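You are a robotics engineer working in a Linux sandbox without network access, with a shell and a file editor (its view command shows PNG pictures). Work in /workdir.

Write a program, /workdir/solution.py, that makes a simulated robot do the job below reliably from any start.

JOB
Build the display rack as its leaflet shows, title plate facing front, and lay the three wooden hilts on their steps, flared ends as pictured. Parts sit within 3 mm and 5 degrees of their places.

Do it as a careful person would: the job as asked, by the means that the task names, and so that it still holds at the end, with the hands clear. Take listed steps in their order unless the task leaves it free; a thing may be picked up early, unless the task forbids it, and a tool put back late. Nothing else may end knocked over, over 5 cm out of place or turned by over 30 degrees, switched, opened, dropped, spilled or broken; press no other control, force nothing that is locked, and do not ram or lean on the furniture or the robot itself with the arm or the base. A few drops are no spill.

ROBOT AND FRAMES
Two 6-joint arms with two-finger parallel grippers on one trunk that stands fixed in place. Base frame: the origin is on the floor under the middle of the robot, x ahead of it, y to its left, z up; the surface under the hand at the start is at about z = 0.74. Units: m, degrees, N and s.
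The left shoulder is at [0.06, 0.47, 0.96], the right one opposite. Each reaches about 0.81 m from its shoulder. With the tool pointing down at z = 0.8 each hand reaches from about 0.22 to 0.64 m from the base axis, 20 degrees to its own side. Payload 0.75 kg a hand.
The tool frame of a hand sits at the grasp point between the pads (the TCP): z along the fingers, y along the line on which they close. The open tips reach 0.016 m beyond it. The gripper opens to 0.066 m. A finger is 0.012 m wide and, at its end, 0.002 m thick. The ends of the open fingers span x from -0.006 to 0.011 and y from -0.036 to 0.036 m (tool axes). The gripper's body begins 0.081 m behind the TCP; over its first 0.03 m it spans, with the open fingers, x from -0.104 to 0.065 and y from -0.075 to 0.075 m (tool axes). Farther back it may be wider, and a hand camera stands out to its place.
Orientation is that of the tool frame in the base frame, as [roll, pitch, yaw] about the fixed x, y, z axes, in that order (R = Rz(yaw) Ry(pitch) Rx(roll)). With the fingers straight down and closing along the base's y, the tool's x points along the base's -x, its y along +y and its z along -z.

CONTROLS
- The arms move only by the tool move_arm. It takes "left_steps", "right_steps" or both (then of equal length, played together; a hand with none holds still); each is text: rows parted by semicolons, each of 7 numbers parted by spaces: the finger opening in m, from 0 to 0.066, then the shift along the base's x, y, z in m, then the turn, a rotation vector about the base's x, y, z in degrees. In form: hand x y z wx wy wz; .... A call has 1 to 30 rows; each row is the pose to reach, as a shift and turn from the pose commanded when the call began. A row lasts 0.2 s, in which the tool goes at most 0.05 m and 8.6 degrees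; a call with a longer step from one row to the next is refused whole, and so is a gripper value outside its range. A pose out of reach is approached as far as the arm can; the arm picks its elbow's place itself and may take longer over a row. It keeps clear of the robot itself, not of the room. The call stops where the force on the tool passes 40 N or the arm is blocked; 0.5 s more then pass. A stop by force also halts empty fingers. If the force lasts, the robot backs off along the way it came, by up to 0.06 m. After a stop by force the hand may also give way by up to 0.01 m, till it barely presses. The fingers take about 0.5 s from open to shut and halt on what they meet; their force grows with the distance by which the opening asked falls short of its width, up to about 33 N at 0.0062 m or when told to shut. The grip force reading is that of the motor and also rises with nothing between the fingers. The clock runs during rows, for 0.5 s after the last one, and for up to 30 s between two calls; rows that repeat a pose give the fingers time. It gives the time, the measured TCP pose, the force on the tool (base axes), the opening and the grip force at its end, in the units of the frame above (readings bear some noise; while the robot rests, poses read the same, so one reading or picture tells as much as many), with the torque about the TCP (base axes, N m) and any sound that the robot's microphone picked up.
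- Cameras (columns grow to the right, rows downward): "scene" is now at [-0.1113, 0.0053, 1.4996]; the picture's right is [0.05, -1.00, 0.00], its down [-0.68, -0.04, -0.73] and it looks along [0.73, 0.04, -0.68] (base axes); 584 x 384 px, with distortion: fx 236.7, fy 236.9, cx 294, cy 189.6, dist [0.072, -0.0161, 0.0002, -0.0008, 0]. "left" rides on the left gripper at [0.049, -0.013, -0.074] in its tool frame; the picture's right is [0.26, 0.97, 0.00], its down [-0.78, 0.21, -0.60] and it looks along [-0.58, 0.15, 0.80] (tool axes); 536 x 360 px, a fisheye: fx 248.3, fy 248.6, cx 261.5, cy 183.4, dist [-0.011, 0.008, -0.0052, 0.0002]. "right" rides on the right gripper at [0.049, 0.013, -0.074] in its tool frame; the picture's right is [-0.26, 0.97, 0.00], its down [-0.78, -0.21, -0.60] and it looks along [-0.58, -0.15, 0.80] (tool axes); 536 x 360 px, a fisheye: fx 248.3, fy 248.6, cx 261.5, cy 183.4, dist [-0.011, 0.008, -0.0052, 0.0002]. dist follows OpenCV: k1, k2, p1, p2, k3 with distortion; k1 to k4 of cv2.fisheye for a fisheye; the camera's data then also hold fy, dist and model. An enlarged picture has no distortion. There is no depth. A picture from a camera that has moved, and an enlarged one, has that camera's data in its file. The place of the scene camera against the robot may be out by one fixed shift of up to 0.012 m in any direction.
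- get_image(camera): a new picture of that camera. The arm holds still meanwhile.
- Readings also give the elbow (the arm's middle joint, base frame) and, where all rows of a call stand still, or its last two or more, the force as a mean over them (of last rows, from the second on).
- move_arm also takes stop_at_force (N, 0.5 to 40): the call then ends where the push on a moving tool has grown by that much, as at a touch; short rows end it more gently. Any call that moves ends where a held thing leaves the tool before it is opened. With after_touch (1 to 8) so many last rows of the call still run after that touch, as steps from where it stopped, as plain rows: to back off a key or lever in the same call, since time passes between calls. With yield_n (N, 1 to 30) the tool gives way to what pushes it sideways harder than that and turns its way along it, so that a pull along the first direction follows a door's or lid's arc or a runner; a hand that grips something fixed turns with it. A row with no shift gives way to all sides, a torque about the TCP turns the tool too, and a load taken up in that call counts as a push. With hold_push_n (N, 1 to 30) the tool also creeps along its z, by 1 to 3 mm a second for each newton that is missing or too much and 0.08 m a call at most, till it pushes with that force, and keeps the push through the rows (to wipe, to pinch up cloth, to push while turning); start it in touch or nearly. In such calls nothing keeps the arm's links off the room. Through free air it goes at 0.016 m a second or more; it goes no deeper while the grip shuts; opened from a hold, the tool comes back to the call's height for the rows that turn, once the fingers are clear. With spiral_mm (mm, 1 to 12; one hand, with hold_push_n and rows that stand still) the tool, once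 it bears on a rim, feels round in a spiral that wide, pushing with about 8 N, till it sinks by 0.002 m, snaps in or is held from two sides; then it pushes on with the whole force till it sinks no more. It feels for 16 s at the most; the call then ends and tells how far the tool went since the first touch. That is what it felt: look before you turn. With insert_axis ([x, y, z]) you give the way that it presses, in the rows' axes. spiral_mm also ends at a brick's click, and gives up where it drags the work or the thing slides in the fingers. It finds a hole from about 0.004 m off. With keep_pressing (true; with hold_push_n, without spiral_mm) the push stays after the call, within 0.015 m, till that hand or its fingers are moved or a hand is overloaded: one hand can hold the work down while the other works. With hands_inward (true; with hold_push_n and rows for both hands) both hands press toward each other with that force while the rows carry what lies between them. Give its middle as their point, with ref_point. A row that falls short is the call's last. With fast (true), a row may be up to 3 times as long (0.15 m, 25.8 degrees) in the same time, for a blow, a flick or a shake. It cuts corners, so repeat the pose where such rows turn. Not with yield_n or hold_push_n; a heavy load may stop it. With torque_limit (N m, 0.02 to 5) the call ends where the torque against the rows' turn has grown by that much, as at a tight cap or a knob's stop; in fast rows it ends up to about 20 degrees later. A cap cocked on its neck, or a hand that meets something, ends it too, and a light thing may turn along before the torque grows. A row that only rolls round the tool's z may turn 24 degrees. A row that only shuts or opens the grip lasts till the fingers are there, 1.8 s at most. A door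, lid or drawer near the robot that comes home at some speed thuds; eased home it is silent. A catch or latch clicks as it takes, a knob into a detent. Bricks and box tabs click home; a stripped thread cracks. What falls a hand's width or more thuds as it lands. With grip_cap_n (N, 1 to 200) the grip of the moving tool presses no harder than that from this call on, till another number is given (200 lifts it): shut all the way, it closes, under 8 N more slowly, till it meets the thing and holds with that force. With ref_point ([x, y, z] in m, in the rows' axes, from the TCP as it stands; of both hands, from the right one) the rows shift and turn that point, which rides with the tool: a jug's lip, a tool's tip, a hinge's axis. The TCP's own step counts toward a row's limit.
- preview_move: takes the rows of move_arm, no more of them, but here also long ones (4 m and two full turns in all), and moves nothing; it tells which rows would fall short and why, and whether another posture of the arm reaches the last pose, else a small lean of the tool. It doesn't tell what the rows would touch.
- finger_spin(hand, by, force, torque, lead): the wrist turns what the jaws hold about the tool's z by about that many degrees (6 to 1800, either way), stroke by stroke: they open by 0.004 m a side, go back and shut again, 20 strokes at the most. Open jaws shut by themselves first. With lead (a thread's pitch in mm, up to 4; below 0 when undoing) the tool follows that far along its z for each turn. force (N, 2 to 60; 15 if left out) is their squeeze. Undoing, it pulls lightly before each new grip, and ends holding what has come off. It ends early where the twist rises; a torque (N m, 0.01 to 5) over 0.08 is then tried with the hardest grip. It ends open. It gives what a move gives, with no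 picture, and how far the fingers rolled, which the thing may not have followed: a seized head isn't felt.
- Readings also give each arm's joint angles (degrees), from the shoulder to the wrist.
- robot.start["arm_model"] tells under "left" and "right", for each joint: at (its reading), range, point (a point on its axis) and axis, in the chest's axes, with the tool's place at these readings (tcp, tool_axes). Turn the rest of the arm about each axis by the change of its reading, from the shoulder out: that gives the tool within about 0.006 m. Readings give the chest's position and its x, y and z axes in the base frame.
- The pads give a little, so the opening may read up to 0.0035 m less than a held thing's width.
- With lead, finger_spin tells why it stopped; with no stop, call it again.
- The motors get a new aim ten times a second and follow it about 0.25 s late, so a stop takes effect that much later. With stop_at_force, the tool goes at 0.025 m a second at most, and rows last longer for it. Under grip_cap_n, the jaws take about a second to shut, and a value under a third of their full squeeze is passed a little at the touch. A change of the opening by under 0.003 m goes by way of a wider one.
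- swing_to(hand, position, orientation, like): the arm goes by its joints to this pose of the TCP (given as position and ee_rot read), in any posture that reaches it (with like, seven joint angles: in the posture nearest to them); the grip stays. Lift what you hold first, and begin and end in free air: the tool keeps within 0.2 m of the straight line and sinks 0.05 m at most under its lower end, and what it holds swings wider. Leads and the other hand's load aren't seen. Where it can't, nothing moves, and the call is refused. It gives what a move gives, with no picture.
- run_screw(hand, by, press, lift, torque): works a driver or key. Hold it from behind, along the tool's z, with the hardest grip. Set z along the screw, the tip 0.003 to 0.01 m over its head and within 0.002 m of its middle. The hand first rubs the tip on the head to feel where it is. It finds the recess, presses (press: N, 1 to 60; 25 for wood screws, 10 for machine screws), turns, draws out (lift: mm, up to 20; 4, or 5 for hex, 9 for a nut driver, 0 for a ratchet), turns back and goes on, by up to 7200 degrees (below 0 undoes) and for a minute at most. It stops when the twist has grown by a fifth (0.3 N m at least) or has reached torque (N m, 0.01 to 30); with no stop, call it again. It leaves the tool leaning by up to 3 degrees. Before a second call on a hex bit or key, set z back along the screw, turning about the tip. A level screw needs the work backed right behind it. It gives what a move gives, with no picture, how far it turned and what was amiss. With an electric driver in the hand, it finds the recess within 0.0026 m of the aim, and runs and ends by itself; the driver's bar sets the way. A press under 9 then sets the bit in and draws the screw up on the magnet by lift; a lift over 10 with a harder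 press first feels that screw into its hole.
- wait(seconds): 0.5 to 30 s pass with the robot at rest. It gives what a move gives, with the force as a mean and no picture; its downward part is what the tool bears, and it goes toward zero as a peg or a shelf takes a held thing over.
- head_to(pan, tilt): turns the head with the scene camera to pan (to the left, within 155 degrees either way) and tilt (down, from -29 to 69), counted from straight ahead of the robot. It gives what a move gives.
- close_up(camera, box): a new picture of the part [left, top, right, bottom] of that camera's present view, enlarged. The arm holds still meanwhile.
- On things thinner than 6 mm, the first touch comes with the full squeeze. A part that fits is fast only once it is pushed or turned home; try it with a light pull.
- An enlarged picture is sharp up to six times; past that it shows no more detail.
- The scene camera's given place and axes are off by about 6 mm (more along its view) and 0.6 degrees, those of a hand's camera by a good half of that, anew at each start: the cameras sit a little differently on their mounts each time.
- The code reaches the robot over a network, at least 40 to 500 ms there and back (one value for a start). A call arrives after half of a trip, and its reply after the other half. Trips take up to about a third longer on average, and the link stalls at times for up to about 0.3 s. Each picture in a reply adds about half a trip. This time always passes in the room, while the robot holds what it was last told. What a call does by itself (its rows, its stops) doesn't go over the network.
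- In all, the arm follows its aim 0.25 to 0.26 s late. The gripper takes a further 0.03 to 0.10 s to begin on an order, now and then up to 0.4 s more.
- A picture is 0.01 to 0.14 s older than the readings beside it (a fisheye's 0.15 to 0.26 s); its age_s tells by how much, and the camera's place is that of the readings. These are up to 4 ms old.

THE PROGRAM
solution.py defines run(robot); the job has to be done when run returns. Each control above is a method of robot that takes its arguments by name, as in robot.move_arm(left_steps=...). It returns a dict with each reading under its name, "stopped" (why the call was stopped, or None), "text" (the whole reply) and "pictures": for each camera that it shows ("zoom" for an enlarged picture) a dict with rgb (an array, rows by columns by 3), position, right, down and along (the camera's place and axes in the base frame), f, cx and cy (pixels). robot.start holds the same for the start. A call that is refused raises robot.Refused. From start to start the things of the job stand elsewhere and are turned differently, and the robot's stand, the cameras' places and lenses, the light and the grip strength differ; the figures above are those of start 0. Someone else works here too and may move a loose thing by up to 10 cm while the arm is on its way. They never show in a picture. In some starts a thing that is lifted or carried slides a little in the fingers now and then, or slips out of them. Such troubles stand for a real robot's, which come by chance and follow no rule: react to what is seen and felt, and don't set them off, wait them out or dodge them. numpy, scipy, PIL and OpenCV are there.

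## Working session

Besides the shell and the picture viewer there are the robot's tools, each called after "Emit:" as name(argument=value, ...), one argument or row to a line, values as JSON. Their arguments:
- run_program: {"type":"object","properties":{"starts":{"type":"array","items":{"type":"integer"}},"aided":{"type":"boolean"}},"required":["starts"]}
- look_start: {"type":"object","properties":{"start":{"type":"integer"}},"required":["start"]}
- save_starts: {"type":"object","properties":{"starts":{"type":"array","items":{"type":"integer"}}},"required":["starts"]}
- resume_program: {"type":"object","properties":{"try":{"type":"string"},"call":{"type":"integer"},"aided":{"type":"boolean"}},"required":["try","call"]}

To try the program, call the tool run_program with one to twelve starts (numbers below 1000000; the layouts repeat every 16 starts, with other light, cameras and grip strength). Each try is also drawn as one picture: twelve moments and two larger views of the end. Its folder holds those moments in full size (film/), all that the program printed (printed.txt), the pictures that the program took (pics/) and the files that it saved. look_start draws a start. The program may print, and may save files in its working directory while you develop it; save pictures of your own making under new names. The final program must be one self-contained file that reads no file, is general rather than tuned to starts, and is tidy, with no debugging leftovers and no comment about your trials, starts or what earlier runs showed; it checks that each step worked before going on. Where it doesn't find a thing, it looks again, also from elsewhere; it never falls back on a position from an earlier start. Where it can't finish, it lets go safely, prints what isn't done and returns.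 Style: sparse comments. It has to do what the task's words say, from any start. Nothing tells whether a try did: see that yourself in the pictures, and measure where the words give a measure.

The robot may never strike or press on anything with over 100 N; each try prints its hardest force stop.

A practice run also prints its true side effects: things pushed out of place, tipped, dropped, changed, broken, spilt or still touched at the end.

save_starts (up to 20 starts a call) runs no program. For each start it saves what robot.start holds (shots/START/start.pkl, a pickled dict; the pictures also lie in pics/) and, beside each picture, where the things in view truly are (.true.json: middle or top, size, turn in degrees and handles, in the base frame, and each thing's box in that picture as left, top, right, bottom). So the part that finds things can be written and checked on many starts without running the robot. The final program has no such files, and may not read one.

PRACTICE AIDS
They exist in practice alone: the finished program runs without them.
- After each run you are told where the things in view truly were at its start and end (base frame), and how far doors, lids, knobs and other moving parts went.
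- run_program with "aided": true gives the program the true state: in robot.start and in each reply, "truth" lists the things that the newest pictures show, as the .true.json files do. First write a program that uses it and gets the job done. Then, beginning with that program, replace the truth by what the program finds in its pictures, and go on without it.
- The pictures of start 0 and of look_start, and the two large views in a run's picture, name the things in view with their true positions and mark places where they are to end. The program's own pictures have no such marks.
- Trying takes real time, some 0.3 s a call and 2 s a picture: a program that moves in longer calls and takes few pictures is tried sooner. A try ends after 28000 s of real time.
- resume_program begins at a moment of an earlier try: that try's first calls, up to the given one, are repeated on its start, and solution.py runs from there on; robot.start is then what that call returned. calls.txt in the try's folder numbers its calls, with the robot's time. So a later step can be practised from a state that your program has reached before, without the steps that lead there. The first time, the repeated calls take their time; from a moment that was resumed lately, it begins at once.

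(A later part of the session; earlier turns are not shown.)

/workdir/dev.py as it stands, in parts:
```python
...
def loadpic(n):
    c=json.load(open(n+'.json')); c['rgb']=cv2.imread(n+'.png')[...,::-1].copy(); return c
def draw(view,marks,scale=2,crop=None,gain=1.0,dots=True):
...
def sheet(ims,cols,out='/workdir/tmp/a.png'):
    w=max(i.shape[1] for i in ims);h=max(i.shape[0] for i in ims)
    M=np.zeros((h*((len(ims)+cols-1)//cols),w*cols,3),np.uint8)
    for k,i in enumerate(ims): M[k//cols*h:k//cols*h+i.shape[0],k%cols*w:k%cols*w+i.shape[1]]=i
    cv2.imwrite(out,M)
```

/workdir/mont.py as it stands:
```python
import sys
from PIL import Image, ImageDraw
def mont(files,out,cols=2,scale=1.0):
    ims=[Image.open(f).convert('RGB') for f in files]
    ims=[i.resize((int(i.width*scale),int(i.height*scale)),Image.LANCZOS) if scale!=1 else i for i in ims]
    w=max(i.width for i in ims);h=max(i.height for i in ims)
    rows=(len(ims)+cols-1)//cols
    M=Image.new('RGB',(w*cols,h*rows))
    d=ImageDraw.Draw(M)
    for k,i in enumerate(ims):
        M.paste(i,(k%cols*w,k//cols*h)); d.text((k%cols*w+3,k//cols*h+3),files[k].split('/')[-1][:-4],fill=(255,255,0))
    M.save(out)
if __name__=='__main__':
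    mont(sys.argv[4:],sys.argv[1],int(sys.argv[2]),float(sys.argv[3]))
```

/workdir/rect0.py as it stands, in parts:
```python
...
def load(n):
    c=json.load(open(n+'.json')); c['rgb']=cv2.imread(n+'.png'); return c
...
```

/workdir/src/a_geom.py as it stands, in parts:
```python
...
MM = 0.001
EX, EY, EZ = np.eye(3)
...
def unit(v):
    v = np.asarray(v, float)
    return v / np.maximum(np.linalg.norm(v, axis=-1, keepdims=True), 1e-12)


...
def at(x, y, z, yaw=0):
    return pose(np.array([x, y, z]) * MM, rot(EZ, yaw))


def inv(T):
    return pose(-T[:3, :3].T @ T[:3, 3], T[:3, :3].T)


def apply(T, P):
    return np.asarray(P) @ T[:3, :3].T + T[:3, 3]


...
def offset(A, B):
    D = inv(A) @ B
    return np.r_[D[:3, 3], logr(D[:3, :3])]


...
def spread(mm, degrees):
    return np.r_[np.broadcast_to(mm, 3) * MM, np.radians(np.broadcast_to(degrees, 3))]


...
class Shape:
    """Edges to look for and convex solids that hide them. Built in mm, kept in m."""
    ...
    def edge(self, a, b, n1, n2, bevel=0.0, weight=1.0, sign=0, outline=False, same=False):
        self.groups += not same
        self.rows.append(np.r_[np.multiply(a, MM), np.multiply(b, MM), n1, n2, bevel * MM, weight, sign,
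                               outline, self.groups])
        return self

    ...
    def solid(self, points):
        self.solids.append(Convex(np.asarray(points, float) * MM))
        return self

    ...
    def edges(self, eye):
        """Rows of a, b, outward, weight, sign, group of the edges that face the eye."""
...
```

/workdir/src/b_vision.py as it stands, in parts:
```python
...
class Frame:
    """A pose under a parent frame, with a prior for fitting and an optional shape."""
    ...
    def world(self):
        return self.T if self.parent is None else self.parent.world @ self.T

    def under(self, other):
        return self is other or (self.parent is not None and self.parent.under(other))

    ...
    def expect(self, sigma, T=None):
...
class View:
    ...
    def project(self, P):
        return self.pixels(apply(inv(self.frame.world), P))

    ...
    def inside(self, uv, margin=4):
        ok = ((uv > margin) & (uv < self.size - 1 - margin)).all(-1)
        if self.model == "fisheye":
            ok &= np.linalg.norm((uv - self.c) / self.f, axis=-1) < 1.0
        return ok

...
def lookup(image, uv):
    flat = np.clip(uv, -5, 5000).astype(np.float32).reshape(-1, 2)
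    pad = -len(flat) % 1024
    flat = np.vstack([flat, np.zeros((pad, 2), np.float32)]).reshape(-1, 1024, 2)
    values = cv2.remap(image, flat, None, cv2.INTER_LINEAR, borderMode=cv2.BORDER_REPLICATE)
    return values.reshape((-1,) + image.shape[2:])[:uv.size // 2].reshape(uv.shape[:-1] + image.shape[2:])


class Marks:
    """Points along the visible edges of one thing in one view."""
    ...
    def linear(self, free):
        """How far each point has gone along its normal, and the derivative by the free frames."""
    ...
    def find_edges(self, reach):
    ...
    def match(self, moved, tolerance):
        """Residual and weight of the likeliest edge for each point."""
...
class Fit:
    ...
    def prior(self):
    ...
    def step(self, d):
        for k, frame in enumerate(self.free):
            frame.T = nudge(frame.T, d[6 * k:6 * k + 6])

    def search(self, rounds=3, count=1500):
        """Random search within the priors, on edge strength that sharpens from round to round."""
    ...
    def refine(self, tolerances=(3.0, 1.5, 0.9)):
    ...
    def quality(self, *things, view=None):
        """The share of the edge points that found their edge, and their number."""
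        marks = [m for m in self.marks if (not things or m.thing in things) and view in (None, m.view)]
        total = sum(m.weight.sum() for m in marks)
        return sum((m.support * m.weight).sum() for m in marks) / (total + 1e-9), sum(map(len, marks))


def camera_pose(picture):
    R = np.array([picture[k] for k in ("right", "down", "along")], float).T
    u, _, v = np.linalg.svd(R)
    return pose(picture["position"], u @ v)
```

```bash
cd /workdir; cat bundle.py errmodel.py errfit.py; python3 -c "
import json
d=json.load(open('shots/0/pics/000_scene.true.json'))
print({k:v for k,v in d.items() if k!='things'})
for t in d['things']: print({k:v for k,v in t.items() if k!='box'})
"
```

```text
from fitgeo import *
import time
if not os.path.exists('geo.json'):
    D.update(sh_x0=-137.5,sh_x1=-65.5,dow_r=7.5,dow_a=105.5,dow_d=158,dow_c=67.5,mat_y=420,mat_x0=-180,ph_x0=12,ph_x1=92,ph_y=355,mat_x1=290)
S={n:build(n,D) for n in NAMES}
cams=pickle.load(open('cams.pkl','rb'))
own={}
for k in D:
    D2=dict(D); D2[k]+=0.02
    for n in NAMES:
        s=build(n,D2)
        if len(s.rows) and not np.allclose(s.table,S[n].table,atol=1e-9,rtol=0): own.setdefault(n,[]).append(k)
keys=list(D); D0=dict(D)
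fixed=['pl_b','sa_b','ra_b','sh_b','up_b','pl_h','slot_y','sh_y','up_l','pg_z6','tp_l','tp_h']
W=[];worlds={}
for run,start in (('runs/006_start0',0),('runs/006_start20',20),('runs/005_start0',0)):
    if start not in worlds: worlds[start]=make_world(start,S)
    for st in stations(run,start,S):
        if st['name'] in cams and cams[st['name']][1]>0.4 and len(st['views'])>1:
            st['frame'].T=cams[st['name']][0]; W.append(st)
            if st['cam']=='scene': st['views']=st['views'][1:]
objs=[t for th in worlds.values() for t in th if t.name not in('mat','hilt','leaflet')]
free=objs+[st['frame'] for st in W]; idx={id(f):i for i,f in enumerate(free)}; n=6*len(free)
for tol in map(float,sys.argv[1:]):
    t0=time.time()
    S.update({k:build(k,D) for k in NAMES})
    for th in worlds.values():
        for t in th: t.shape=S[t.name]
    SP={(nm,k):build(nm,{**D,k:D[k]+0.02}) for nm in own for k in own[nm]}
    H=np.zeros((n+len(keys),)*2); g=np.zeros(len(H))
    H[:n,:n],g[:n]=Fit([],[],[],free).prior()
    for i,k in enumerate(keys):
        w=1e6 if k in fixed else 1/(0.3**2 if k.endswith('_b') and k!='dow_b' else 2**2); H[n+i,n+i]=w; g[n+i]=w*(D0[k]-D[k])
    Q={}
    for st in W:
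        th=worlds[st['start']]; st['marks']=[]
        for v in st['views']:
            for t in th:
                if t.name in('hilt','leaflet'): continue
                m=Marks(v,t,th)
                if not len(m): continue
                st['marks'].append(m)
                m.find_edges(int(3*tol+4)); fr=[st['frame']]+([t] if id(t) in idx else [])
                mv,J=m.linear(fr); r,w=m.match(mv,tol)
                cols=[6*idx[id(f)]+j for f in fr for j in range(6)]
                eye=apply(inv(t.world),v.frame.world[:3,3]); e0=t.shape.edges(eye); Js=[]
                for k in own[t.name]:
                    e=SP[t.name,k].edges(eye)
                    if e.shape!=e0.shape or np.abs(e[:,:6]-e0[:,:6]).max()>2e-4: Js.append(np.zeros(len(m)))
                    else:
                        e=e[m.index]; P=e[:,:3]+m.share[:,None]*(e[:,3:6]-e[:,:3])
                        Js.append(((v.project(apply(t.world,P))-m.uv)*m.normal).sum(1)/0.02)
                    cols.append(n+keys.index(k))
                J=np.c_[J,np.array(Js).T]
                H[np.ix_(cols,cols)]+=J.T@(J*w[:,None]); g[cols]+=J.T@(r*w)
                Q.setdefault(t.name,[]).extend(m.support)
    C=np.linalg.inv(H); d=C@g
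    Fit([],[],[],free).step(d[:n])
    for i,k in enumerate(keys): D[k]+=d[n+i]
    print(tol,{k:round(float(np.mean(v)),2) for k,v in Q.items()},round(time.time()-t0))
print(' '.join('%s=%.2f(%.2f)'%(k,D[k],np.sqrt(C[n+i,n+i])) for i,k in enumerate(keys)))
json.dump(D,open('geo.json','w'))
for st in W:
    cams[st['name']]=(st['frame'].T,1)
    for v in st['views']: cv2.imwrite('tmp/o_%s_%s.png'%(v.name.split('/')[1],v.name.split('/')[-1]),draw(v,st['marks']))
pickle.dump(cams,open('cams.pkl','wb'))
for t in objs:
    if t.name in('plinth','upright','plate'): print(t.name,t.T[:3,3]*1000,np.degrees(logr(t.T[:3,:3])))
from fitgeo import *
from scipy.optimize import least_squares
S={n:build(n,D) for n in NAMES}
cams=pickle.load(open('cams.pkl','rb'))
data={}
for run,start in (('runs/006_start0',0),('runs/006_start20',20)):
    th=make_world(start,S); look=[t for t in th if t.name not in('hilt','leaflet')]
    L=pickle.load(open(run+'/log.pkl','rb')); s=pickle.load(open('shots/0/start.pkl','rb'))
    ch={h:Chain(s['arm_model'][h],[0,0,0.96]) for h in ('left','right')}
    sts=[st for st in stations(run,start,S) if st['cam']!='scene']; i=0; seq={'left':[],'right':[]}
    for n,k,o in L:
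        if n=='move_arm': last=o
        if n=='cmd':
            q=ch[k].from_reading(last[k+'_joint angles'],read_pose(last,k)); seq[k].append(dict(cmd=o,q=q,read=read_pose(last,k),F=last[k+'_contact_force'],M=last[k+'_torque']))
        if n=='get_image' and k['camera']!='scene':
            st=sts[i]; i+=1; st['frame'].T=cams[st['name']][0]; T0=st['frame'].T; res=[]
            for vs in ([st['views'][:1],st['views'][1:]] if len(st['views'])>1 else [])+[st['views']]:
                st['frame'].T=T0
                F=Fit(vs,look,th,[st['frame']]).refine((2,1,0.8)); res.append((st['frame'].T,F.cov,F.quality()))
            if len(res)>1 and i%3==0:
                d=offset(res[0][0],res[1][0]); print(st['name'][-10:],'zoom-fish',d[:3]*1000,np.degrees(d[3:]),'sd',np.sqrt(np.diag(res[0][1]))[:3]*1000,np.sqrt(np.diag(res[1][1]))[:3]*1000,np.array(res[0][2]))
            seq[k['camera']][-1].update(cam=res[-1][0],cov=res[-1][1],camread=st['read'],qual=res[-1][2])
    data[start]=seq
pickle.dump(data,open('calib.pkl','wb'))
from dev import *
from scipy.optimize import least_squares
data=pickle.load(open('calib.pkl','rb'))
s=pickle.load(open('shots/0/start.pkl','rb'))
ch={h:Chain(s['arm_model'][h],[0,0,0.96]) for h in ('left','right')}
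def grav(c,q):
    T,ax,pt=c.links(q); el,wr=pt[2],pt[3]
    ms=[(0.8,(pt[0]+el)/2+0.1*(el-pt[0]),1),(0.55,el*0.4+wr*0.6,2),(0.75,wr+T[:3,2]*0.08-T[:3,0]*0.01,5)]
    return np.array([sum(np.cross(p-pt[j],[0,0,-9.81*m])@ax[j] for m,p,l in ms if l>=j) for j in range(6)])
for start,seq in data.items():
  for h,sq in seq.items():
    c=ch[h]; prev=None; dirs=np.zeros(6)
    for e in sq:
        if prev is not None:
            d=e['q']-prev['q']; dirs=np.where(np.abs(d)>np.radians(0.15),np.sign(d),dirs)
        e['dir']=dirs; e['g']=grav(c,e['q']); prev=e
    E=[e for e in sq if 'cam' in e and np.sqrt(np.diag(e['cov']))[:3].max()<0.0008]
    M=inv(E[0]['read'])@E[0]['camread']
    def res(x,use,raw=False):
        out=[]
        for e in E:
            dq=x[0:6]+use[0]*x[6:12]*e['g']+use[1]*x[12:18]*e['dir']+use[2]*x[30:36]*np.tanh(e['g']/0.02)
            T=nudge(pose(c.shoulder),x[18:24])@pose(-c.shoulder)@c.fk(e['q']+dq)@nudge(M,x[24:30])
            r=offset(T,e['cam'])
            out.append(r if raw else np.linalg.cholesky(np.linalg.inv(e['cov']+np.diag(spread(0.1,0.02)**2))).T@r)
        if raw: return np.array(out)
        return np.r_[np.concatenate(out),x[:6]/0.05,x[6:12]/0.03,x[12:18]/0.01,x[18:24]/spread(2,0.2),x[24:30]/spread(3,0.4),x[30:36]/0.01]
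    print(start,h,len(E),'M',M[:3,3]*1000)
    for use in ((0,0,0),(1,0,0),(1,1,0),(1,0,1)):
        r=least_squares(res,np.zeros(36),args=(use,),x_scale=0.01); x=r.x; R=res(x,use,True)
        print('  ',use,'chi',round(2*r.cost/len(E)/6,1),'rms',R[:,:3].std(0)*1000,np.degrees(R[:,3:].std(0)))
        if use[0]: print('      off',np.degrees(x[:6]),'flex',np.degrees(x[6:12]),'dir',np.degrees(x[12:18]+x[30:36]),'base',x[18:21]*1000,np.degrees(x[21:24]),'mount',x[24:27]*1000,np.degrees(x[27:30]))
print(M)
for e in data[0]['left'][4:22]: print(np.degrees(e['cmd']-e['q']),np.degrees(e['q']-data[0]['left'][4]['q']),e['F'])
{'time_s': 0.0}
{'name': 'stepped upright', 'centre': [0.513, 0.275, 0.805], 'size': [0.019, 0.15, 0.105], 'yaw': -90.0, 'tilt': 0, 'foot_top_z': [0.753, 0.858]}
{'name': 'stepped upright', 'centre': [0.513, 0.345, 0.805], 'size': [0.019, 0.15, 0.105], 'yaw': -90.0, 'tilt': 0, 'foot_top_z': [0.753, 0.858]}
{'name': 'oak tie rail', 'centre': [0.606, -0.305, 0.759], 'size': [0.232, 0.024, 0.014], 'yaw': -122.0, 'tilt': 0, 'foot_top_z': [0.752, 0.766]}
{'name': 'locking peg', 'centre': [0.337, 0.307, 0.782], 'size': [0.021, 0.021, 0.06], 'yaw': -108.0, 'tilt': 0, 'foot_top_z': [0.752, 0.812]}
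{'name': 'locking peg', 'centre': [0.39, 0.445, 0.782], 'size': [0.021, 0.021, 0.06], 'yaw': -73.0, 'tilt': 0, 'foot_top_z': [0.752, 0.812]}
{'name': 'hilt saddle', 'centre': [0.284, 0.264, 0.768], 'size': [0.016, 0.042, 0.031], 'yaw': 83.0, 'tilt': 3, 'foot_top_z': [0.751, 0.784]}
{'name': 'hilt saddle', 'centre': [0.292, 0.161, 0.767], 'size': [0.016, 0.042, 0.031], 'yaw': -70.0, 'tilt': 0, 'foot_top_z': [0.752, 0.783]}
{'name': 'hilt saddle', 'centre': [0.45, 0.516, 0.754], 'size': [0.016, 0.042, 0.031], 'yaw': 179.0, 'tilt': 29, 'foot_top_z': [0.73, 0.778]}
{'name': 'hilt saddle', 'centre': [0.649, 0.289, 0.767], 'size': [0.016, 0.042, 0.031], 'yaw': -85.0, 'tilt': 0, 'foot_top_z': [0.752, 0.783]}
{'name': 'hilt saddle', 'centre': [0.569, 0.472, 0.767], 'size': [0.016, 0.042, 0.031], 'yaw': 2.0, 'tilt': 0, 'foot_top_z': [0.752, 0.783]}
{'name': 'hilt saddle', 'centre': [0.5, 0.473, 0.767], 'size': [0.016, 0.042, 0.031], 'yaw': 59.0, 'tilt': 0, 'foot_top_z': [0.752, 0.783]}
{'name': 'brass title plate', 'centre': [0.303, 0.06, 0.767], 'size': [0.08, 0.003, 0.03], 'yaw': -90.0, 'tilt': 0, 'foot_top_z': [0.752, 0.782]}
{'name': 'cream wooden hilt', 'centre': [0.408, -0.25, 0.774], 'size': [0.21, 0.038, 0.038], 'yaw': -90.0, 'tilt': 0, 'foot_top_z': [0.755, 0.793]}
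{'name': 'red wooden hilt', 'centre': [0.483, -0.25, 0.774], 'size': [0.21, 0.038, 0.038], 'yaw': -90.0, 'tilt': 0, 'foot_top_z': [0.755, 0.793]}
{'name': 'brown wooden hilt', 'centre': [0.333, -0.25, 0.774], 'size': [0.21, 0.038, 0.038], 'yaw': -90.0, 'tilt': 0, 'foot_top_z': [0.755, 0.793]}
{'name': 'walnut plinth', 'centre': [0.456, 0.06, 0.761], 'size': [0.3, 0.195, 0.019], 'yaw': -90.0, 'tilt': 0, 'foot_top_z': [0.752, 0.771]}
```

```bash
cd /workdir; cat > bun.py <<'E'
from dev import *
def bundle(D,build,pairs,free,tols,sig=2.0,fixed=(),verbose=True):
    """pairs: (view, things, blockers); things carry .kind; build(kind,D)->Shape"""
    D0=dict(D); keys=list(D); idx={id(f):i for i,f in enumerate(free)}; n=6*len(free)
    kinds={t.kind for v,th,bl in pairs for t in th}
    for tol in tols:
        S={k:build(k,D) for k in kinds}; SP={}
        for k in kinds:
            for p in keys:
                s=build(k,{**D,p:D[p]+0.02})
                if not np.allclose(s.table,S[k].table,atol=1e-10,rtol=0) or str(s.cones)!=str(S[k].cones) or (s.cones and not np.allclose([np.r_[c[1],c[2]] for c in s.cones],[np.r_[c[1],c[2]] for c in S[k].cones],atol=1e-10,rtol=0)): SP[k,p]=s
        for v,th,bl in pairs:
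            for t in th: t.shape=S[t.kind]
        H=np.zeros((n+len(keys),)*2); g=np.zeros(len(H))
        if free: H[:n,:n],g[:n]=Fit([],[],[],free).prior()
        for i,k in enumerate(keys):
            w=1e6 if k in fixed else 1/sig**2; H[n+i,n+i]=w; g[n+i]=w*(D0[k]-D[k])
        Q={}; marks=[]
        for v,th,bl in pairs:
            for t in th:
                m=Marks(v,t,bl)
                if not len(m): continue
                marks.append(m); m.find_edges(int(3*tol+4)); fr=[f for f in free if t.under(f)!=v.frame.under(f)]
                mv,J=m.linear(fr); r,w=m.match(mv,tol)
                cols=[6*idx[id(f)]+j for f in fr for j in range(6)]
                eye=apply(inv(t.world),v.frame.world[:3,3]); e0=t.shape.edges(eye); Js=[]
                for (kd,p),s in SP.items():
                    if kd!=t.kind: continue
                    e=s.edges(eye)
                    if e.shape!=e0.shape or np.abs(e[:,:6]-e0[:,:6]).max()>2e-4: continue
                    e=e[m.index]; P=e[:,:3]+m.share[:,None]*(e[:,3:6]-e[:,:3])
                    Js.append(((v.project(apply(t.world,P))-m.uv)*m.normal).sum(1)/0.02); cols.append(n+keys.index(p))
                if Js: J=np.c_[J,np.array(Js).T]
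                H[np.ix_(cols,cols)]+=J.T@(J*w[:,None]); g[cols]+=J.T@(r*w)
                Q.setdefault(t.kind,[]).extend(m.support)
        C=np.linalg.inv(H); d=C@g
        Fit([],[],[],free).step(d[:n])
        for i,k in enumerate(keys): D[k]+=d[n+i]
        if verbose: print(tol,{k:round(float(np.mean(v)),2) for k,v in Q.items()})
    print(' '.join('%s=%.2f(%.2f)'%(k,D[k],np.sqrt(C[n+i,n+i])) for i,k in enumerate(keys) if k not in fixed and C[n+i,n+i]<0.9*sig**2))
    return marks
E
cat > tmp/g.py <<'E'
from bun import *
def mount(sg): return camera_pose(dict(position=[.0485,-.013*sg,-.0742],right=[.26*sg,.966,0],down=[-.775,.207*sg,-.6],along=[-.58,.153*sg,.8]))
D=dict(ax=7.9,az=16.4,bx=-1.7,t=1.3,b2x=-20.3,b2y=6.5,fx=15,fy=15,cx=1.7,cz=-1.1,dx=-17,ex=10.2,y0=0,a2x=17)
def build(s,D):
    g=type('G',(),D); sh=Shape(1)
    face=lambda x,z:np.array([x,s*(g.y0+g.b2y*(g.az-z)/(g.az+50)),z])
    A,B,B2,C,Dd,E=face(g.ax,g.az),face(g.bx,g.az),face(g.b2x,-50),face(g.cx,g.cz),face(g.dx,-54),face(g.ex,-42)
    inner=unit([0,-s,-0.1]); 
    sh.edge(B,B2,inner,unit([-1,0,0.28])).edge(A,B,inner,EZ)
    sh.edge(A+[0,s*g.t,0],[g.fx,s*g.fy,-15],unit([1,0,0.2]),unit([0,s,0.45]))
    sh.edge(C,Dd,inner,unit([1,0,-0.3]),-1,0.6,1).edge(C,C+(E-C)*0.6,inner,unit([-1,0,-0.2]),-1,0.6,0)
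    sh.solid([face(x,z)+[0,s*y,0] for x,y,z in ((16,0,-37),(26,0,-47),(26,0,-58),(16,0,-58),(16,19,-37),(26,19,-47),(26,19,-58),(16,19,-58))])
    sh.solid([face(x,z)+[0,s*y,0] for x,y,z in ((g.ax,0,16),(g.bx,0,16),(g.ax,1,16),(g.bx,1,16),(-20,0,-50),(16,0,-37),(16,19,-37),(-20,19,-50),(g.fx,11,-15))])
    return sh
P='runs/009_start1/pics/'; pairs=[]; free=[]
for sg,ws,names in ((1,(65.8,40,16.2),((5,6),(10,11),(15,16))),(-1,(65.8,40.3,16.1),((7,8),(12,13),(17,18)))):
    cam=Frame(mount(sg)).expect(spread([3,3,4],0.4)); free.append(cam)
    for w,(a,b) in zip(ws,names):
        th=[]
        for s in (1,-1):
            f=Frame(at(0,s*w/2,0),None,build(s,D)); f.kind=s; th.append(f)
        for n in (glob.glob(P+'%03d_*.png'%a)[0],P+'%03d_zoom.png'%b): pairs.append((View(loadpic(n[:-4]),cam),th,th))
for c in free:
    F=Fit([p[0] for p in pairs if p[0].frame is c][:2],pairs[0][1],pairs[0][1],[c]).search().refine(); print(F.quality())
m=bundle(D,build,pairs,free,(6,4,3,2,1.5,1,1,1),fixed=('az',))
for c in free: print(offset(c.mean,c.T)/spread(1,1))
sheet([draw(pairs[i][0],m,1,gain=1.6) for i in (3,7,11)],3)
E
./py tmp/g.py
```

```text
(np.float64(0.5251385853444747), 434)
(np.float64(0.5119437263031505), 468)
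6 {1: 0.87, -1: 0.86}
4 {1: 0.96, -1: 0.95}
3 {1: 0.96, -1: 0.95}
2 {1: 0.95, -1: 0.95}
1.5 {1: 0.95, -1: 0.94}
1 {1: 0.94, -1: 0.91}
1 {1: 0.94, -1: 0.91}
1 {1: 0.94, -1: 0.91}
ax=8.68(0.77) bx=-1.03(0.77) t=1.98(0.52) b2x=-24.70(0.77) b2y=6.72(0.15) fx=15.17(0.74) fy=15.51(0.45) cx=2.72(0.74) cz=-1.15(0.34) dx=-16.16(0.78) ex=10.81(0.74) y0=-0.22(0.07)
[ 0.46 -0.99 -0.31  0.07 -0.21  0.48]
[-0.42 -1.01  3.56 -0.13  0.32 -0.29]
```

View /workdir/tmp/a.png

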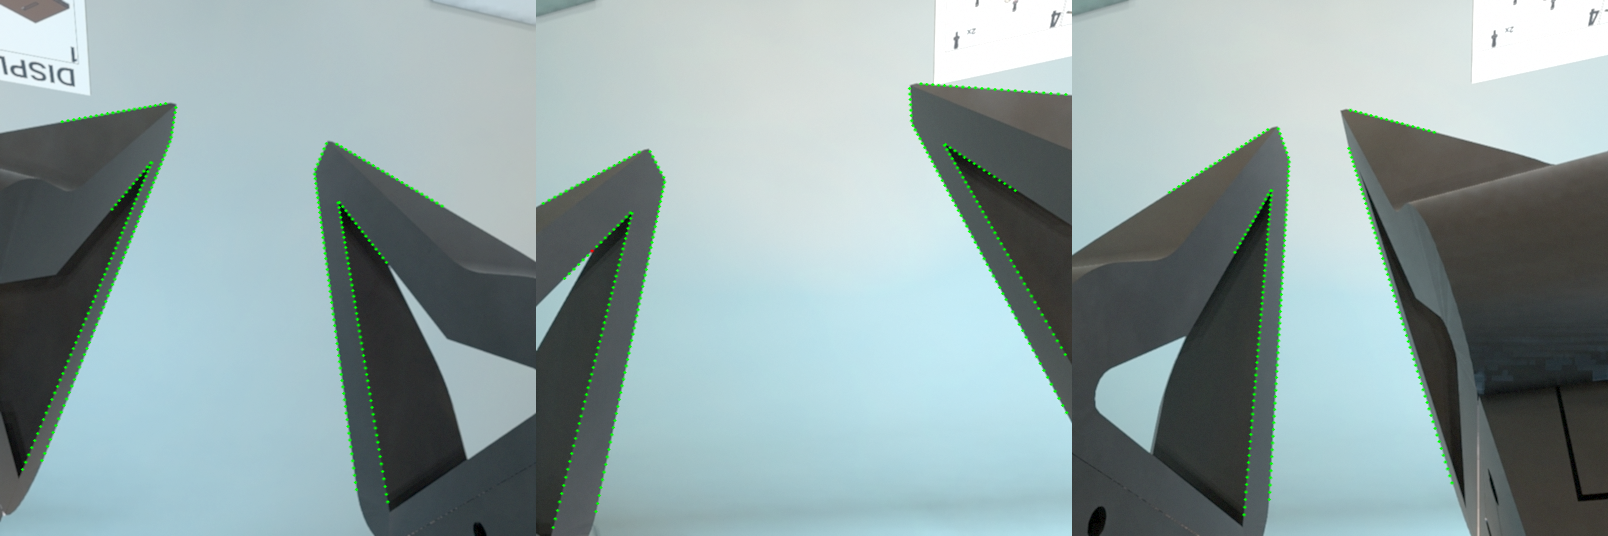

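```bash
cd /workdir; ls runs/006_start0/pics | tr '\n' ' ' | head -c 1500; cat > tmp/g.py <<'E'
from dev import *
cams=pickle.load(open('cams.pkl','rb'))
O=np.array([0.4555,0.06,0.752]); best=[]
for n,(T,q) in cams.items():
    if 'start20' in n: continue
    c=loadpic(n); v=View(c,Frame(T)); P=O+np.array([[-.1225,-.205,.022],[-.1225,-.415,.022],[.0275,-.205,.022],[.0275,-.415,.022]])
    uv=v.project(P); 
    if v.inside(uv).all(): best.append((np.linalg.norm(uv[0]-uv[1]),n,T[:3,3]-O))
for b in sorted(best,reverse=True)[:6]: print(b)
E
./py tmp/g.py; ls runs/005_start0/pics | tr '\n' ' '
```

```text
000_left.json 000_left.png 000_right.json 000_right.png 000_scene.json 000_scene.png 003_scene.json 003_scene.png 004_zoom.json 004_zoom.png 005_zoom.json 005_zoom.png 006_zoom.json 006_zoom.png 007_zoom.json 007_zoom.png 008_zoom.json 008_zoom.png 011_left.json 011_left.png 012_zoom.json 012_zoom.png 014_left.json 014_left.png 015_zoom.json 015_zoom.png 018_left.json 018_left.png 019_zoom.json 019_zoom.png 021_left.json 021_left.png 022_zoom.json 022_zoom.png 025_left.json 025_left.png 026_zoom.json 026_zoom.png 031_left.json 031_left.png 037_left.json 037_left.png 043_left.json 043_left.png 049_left.json 049_left.png 051_left.json 051_left.png 052_zoom.json 052_zoom.png 056_left.json 056_left.png 057_zoom.json 057_zoom.png 059_left.json 059_left.png 060_zoom.json 060_zoom.png 063_left.json 063_left.png 064_zoom.json 064_zoom.png 067_left.json 067_left.png 068_zoom.json 068_zoom.png 073_left.json 073_left.png 079_left.json 079_left.png 085_left.json 085_left.png 091_left.json 091_left.png 095_left.json 095_left.png 096_zoom.json 096_zoom.png 098_left.json 098_left.png 099_zoom.json 099_zoom.png 102_left.json 102_left.png 103_zoom.json 103_zoom.png 107_left.json 107_left.png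 108_zoom.json 108_zoom.png 112_right.json 112_right.png 113_zoom.json 113_zoom.png 116_right.json 116_right.png 117_zoom.json 117_zoom.png 119_right.json 119_right.png 120_zoom.json 120_zoom.png 122_right.json 122_right.png 123_zoom.json 123_zoom.png 126_right.json 126_right.png 127_zoom.json 127_zoom.png(np.float64(239.62735750941027), 'runs/006_start0/pics/188_right', array([-0.19, -0.4 ,  0.18]))
(np.float64(236.8264109839662), 'runs/006_start0/pics/171_right', array([-0.2 , -0.39,  0.17]))
(np.float64(235.0749589325343), 'runs/006_start0/pics/165_right', array([-0.2 , -0.4 ,  0.18]))
(np.float64(234.52022020252852), 'runs/006_start0/pics/182_right', array([-0.19, -0.4 ,  0.18]))
(np.float64(230.1077177633349), 'runs/006_start0/pics/177_right', array([-0.2 , -0.4 ,  0.17]))
(np.float64(213.78394821641209), 'runs/006_start0/pics/116_right', array([ 0.02, -0.35,  0.2 ]))
000_left.json 000_left.png 000_right.json 000_right.png 000_scene.json 000_scene.png 006_left.json 006_left.png 007_zoom.json 007_zoom.png 008_zoom.json 008_zoom.png 009_scene.json 009_scene.png 010_zoom.json 010_zoom.png 014_left.json 014_left.png 015_zoom.json 015_zoom.png 016_zoom.json 016_zoom.png 017_scene.json 017_scene.png 018_zoom.json 018_zoom.png 023_left.json 023_left.png 024_zoom.json 024_zoom.png 025_scene.json 025_scene.png 026_zoom.json 026_zoom.png 031_left.json 031_left.png 032_zoom.json 032_zoom.png 033_zoom.json 033_zoom.png 034_scene.json 034_scene.png 035_zoom.json 035_zoom.png 040_left.json 040_left.png 041_zoom.json 041_zoom.png 042_scene.json 042_scene.png 043_zoom.json 043_zoom.png 048_left.json 048_left.png 049_zoom.json 049_zoom.png 050_zoom.json 050_zoom.png 051_scene.json 051_scene.png 052_zoom.json 052_zoom.png 
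```

```bash
cd /workdir; P=runs/006_start0/pics; ./py mont.py tmp/a.png 3 1.0 $P/117_zoom.png $P/113_zoom.png $P/007_zoom.png
```

```text
(no output)
```

View /workdir/tmp/a.png

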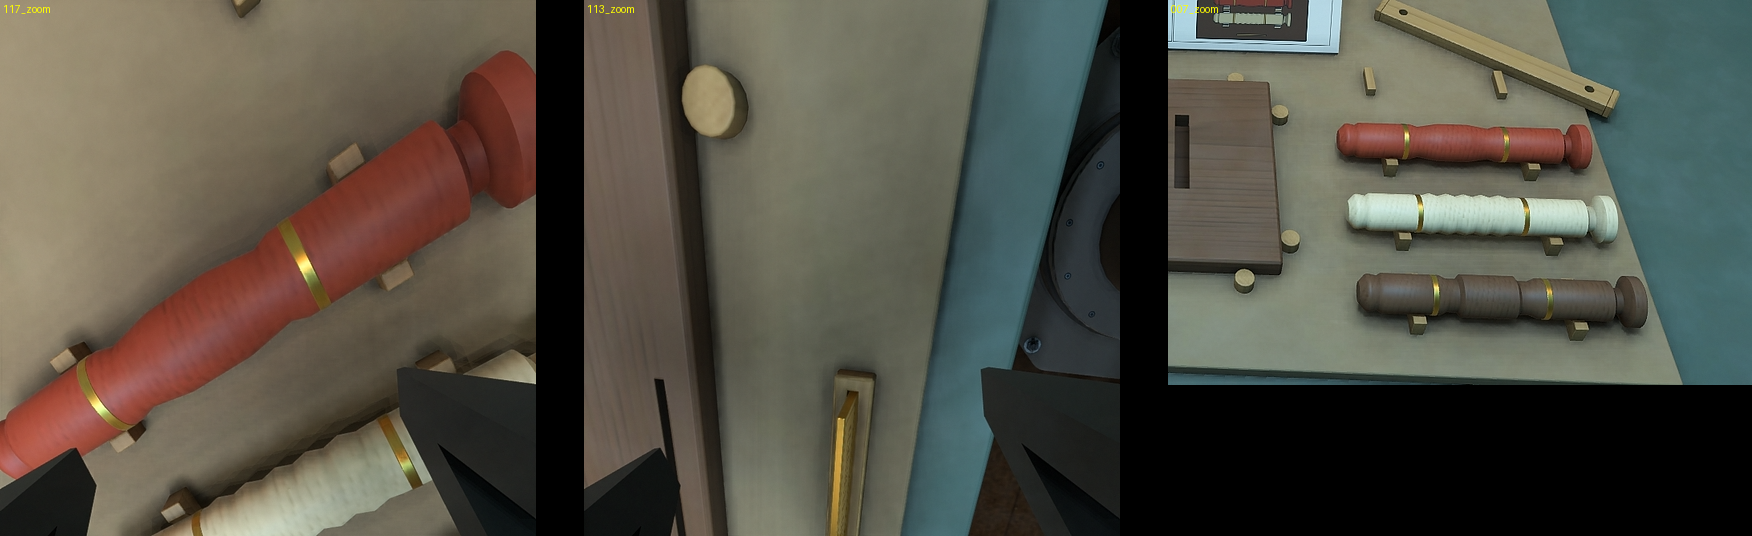

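```bash
cd /workdir; cat > tmp/g.py <<'E'
from dev import *
cams=pickle.load(open('cams.pkl','rb'))
O=np.array([0.4555,0.06,0.752]); ims=[]
P='runs/006_start0/pics/'
for pic,cam,x in (('007_zoom','003_scene',27.5),('007_zoom','003_scene',-47.5),('007_zoom','003_scene',-122.5),('117_zoom','116_right',27.5)):
    v=View(loadpic(P+pic),Frame(cams[P+cam][0])); c=O+np.array([x,-310,22])*MM
    lat=unit(np.cross(EY,v.frame.T[:3,3]-c)); k=6
    s,t=np.meshgrid(np.arange(-115*k,115*k)/k,np.arange(-24*k,24*k)/k)
    im=lookup(v.rgb,v.project(c+(-s[...,None]*EY+t[...,None]*lat)*MM))[...,::-1].copy()
    for a in range(-110,111,10):
        cv2.line(im,((a+115)*k,0),((a+115)*k,8),(0,255,255)); cv2.putText(im,str(a),((a+115)*k-10,20),0,0.35,(0,255,255))
        for b in (-20,-15,-10,0,10,15,20): cv2.circle(im,((a+115)*k,(b+24)*k),1,(255,0,0),-1)
    ims.append(im)
sheet(ims,1)
E
./py tmp/g.py
```

```text
(no output)
```

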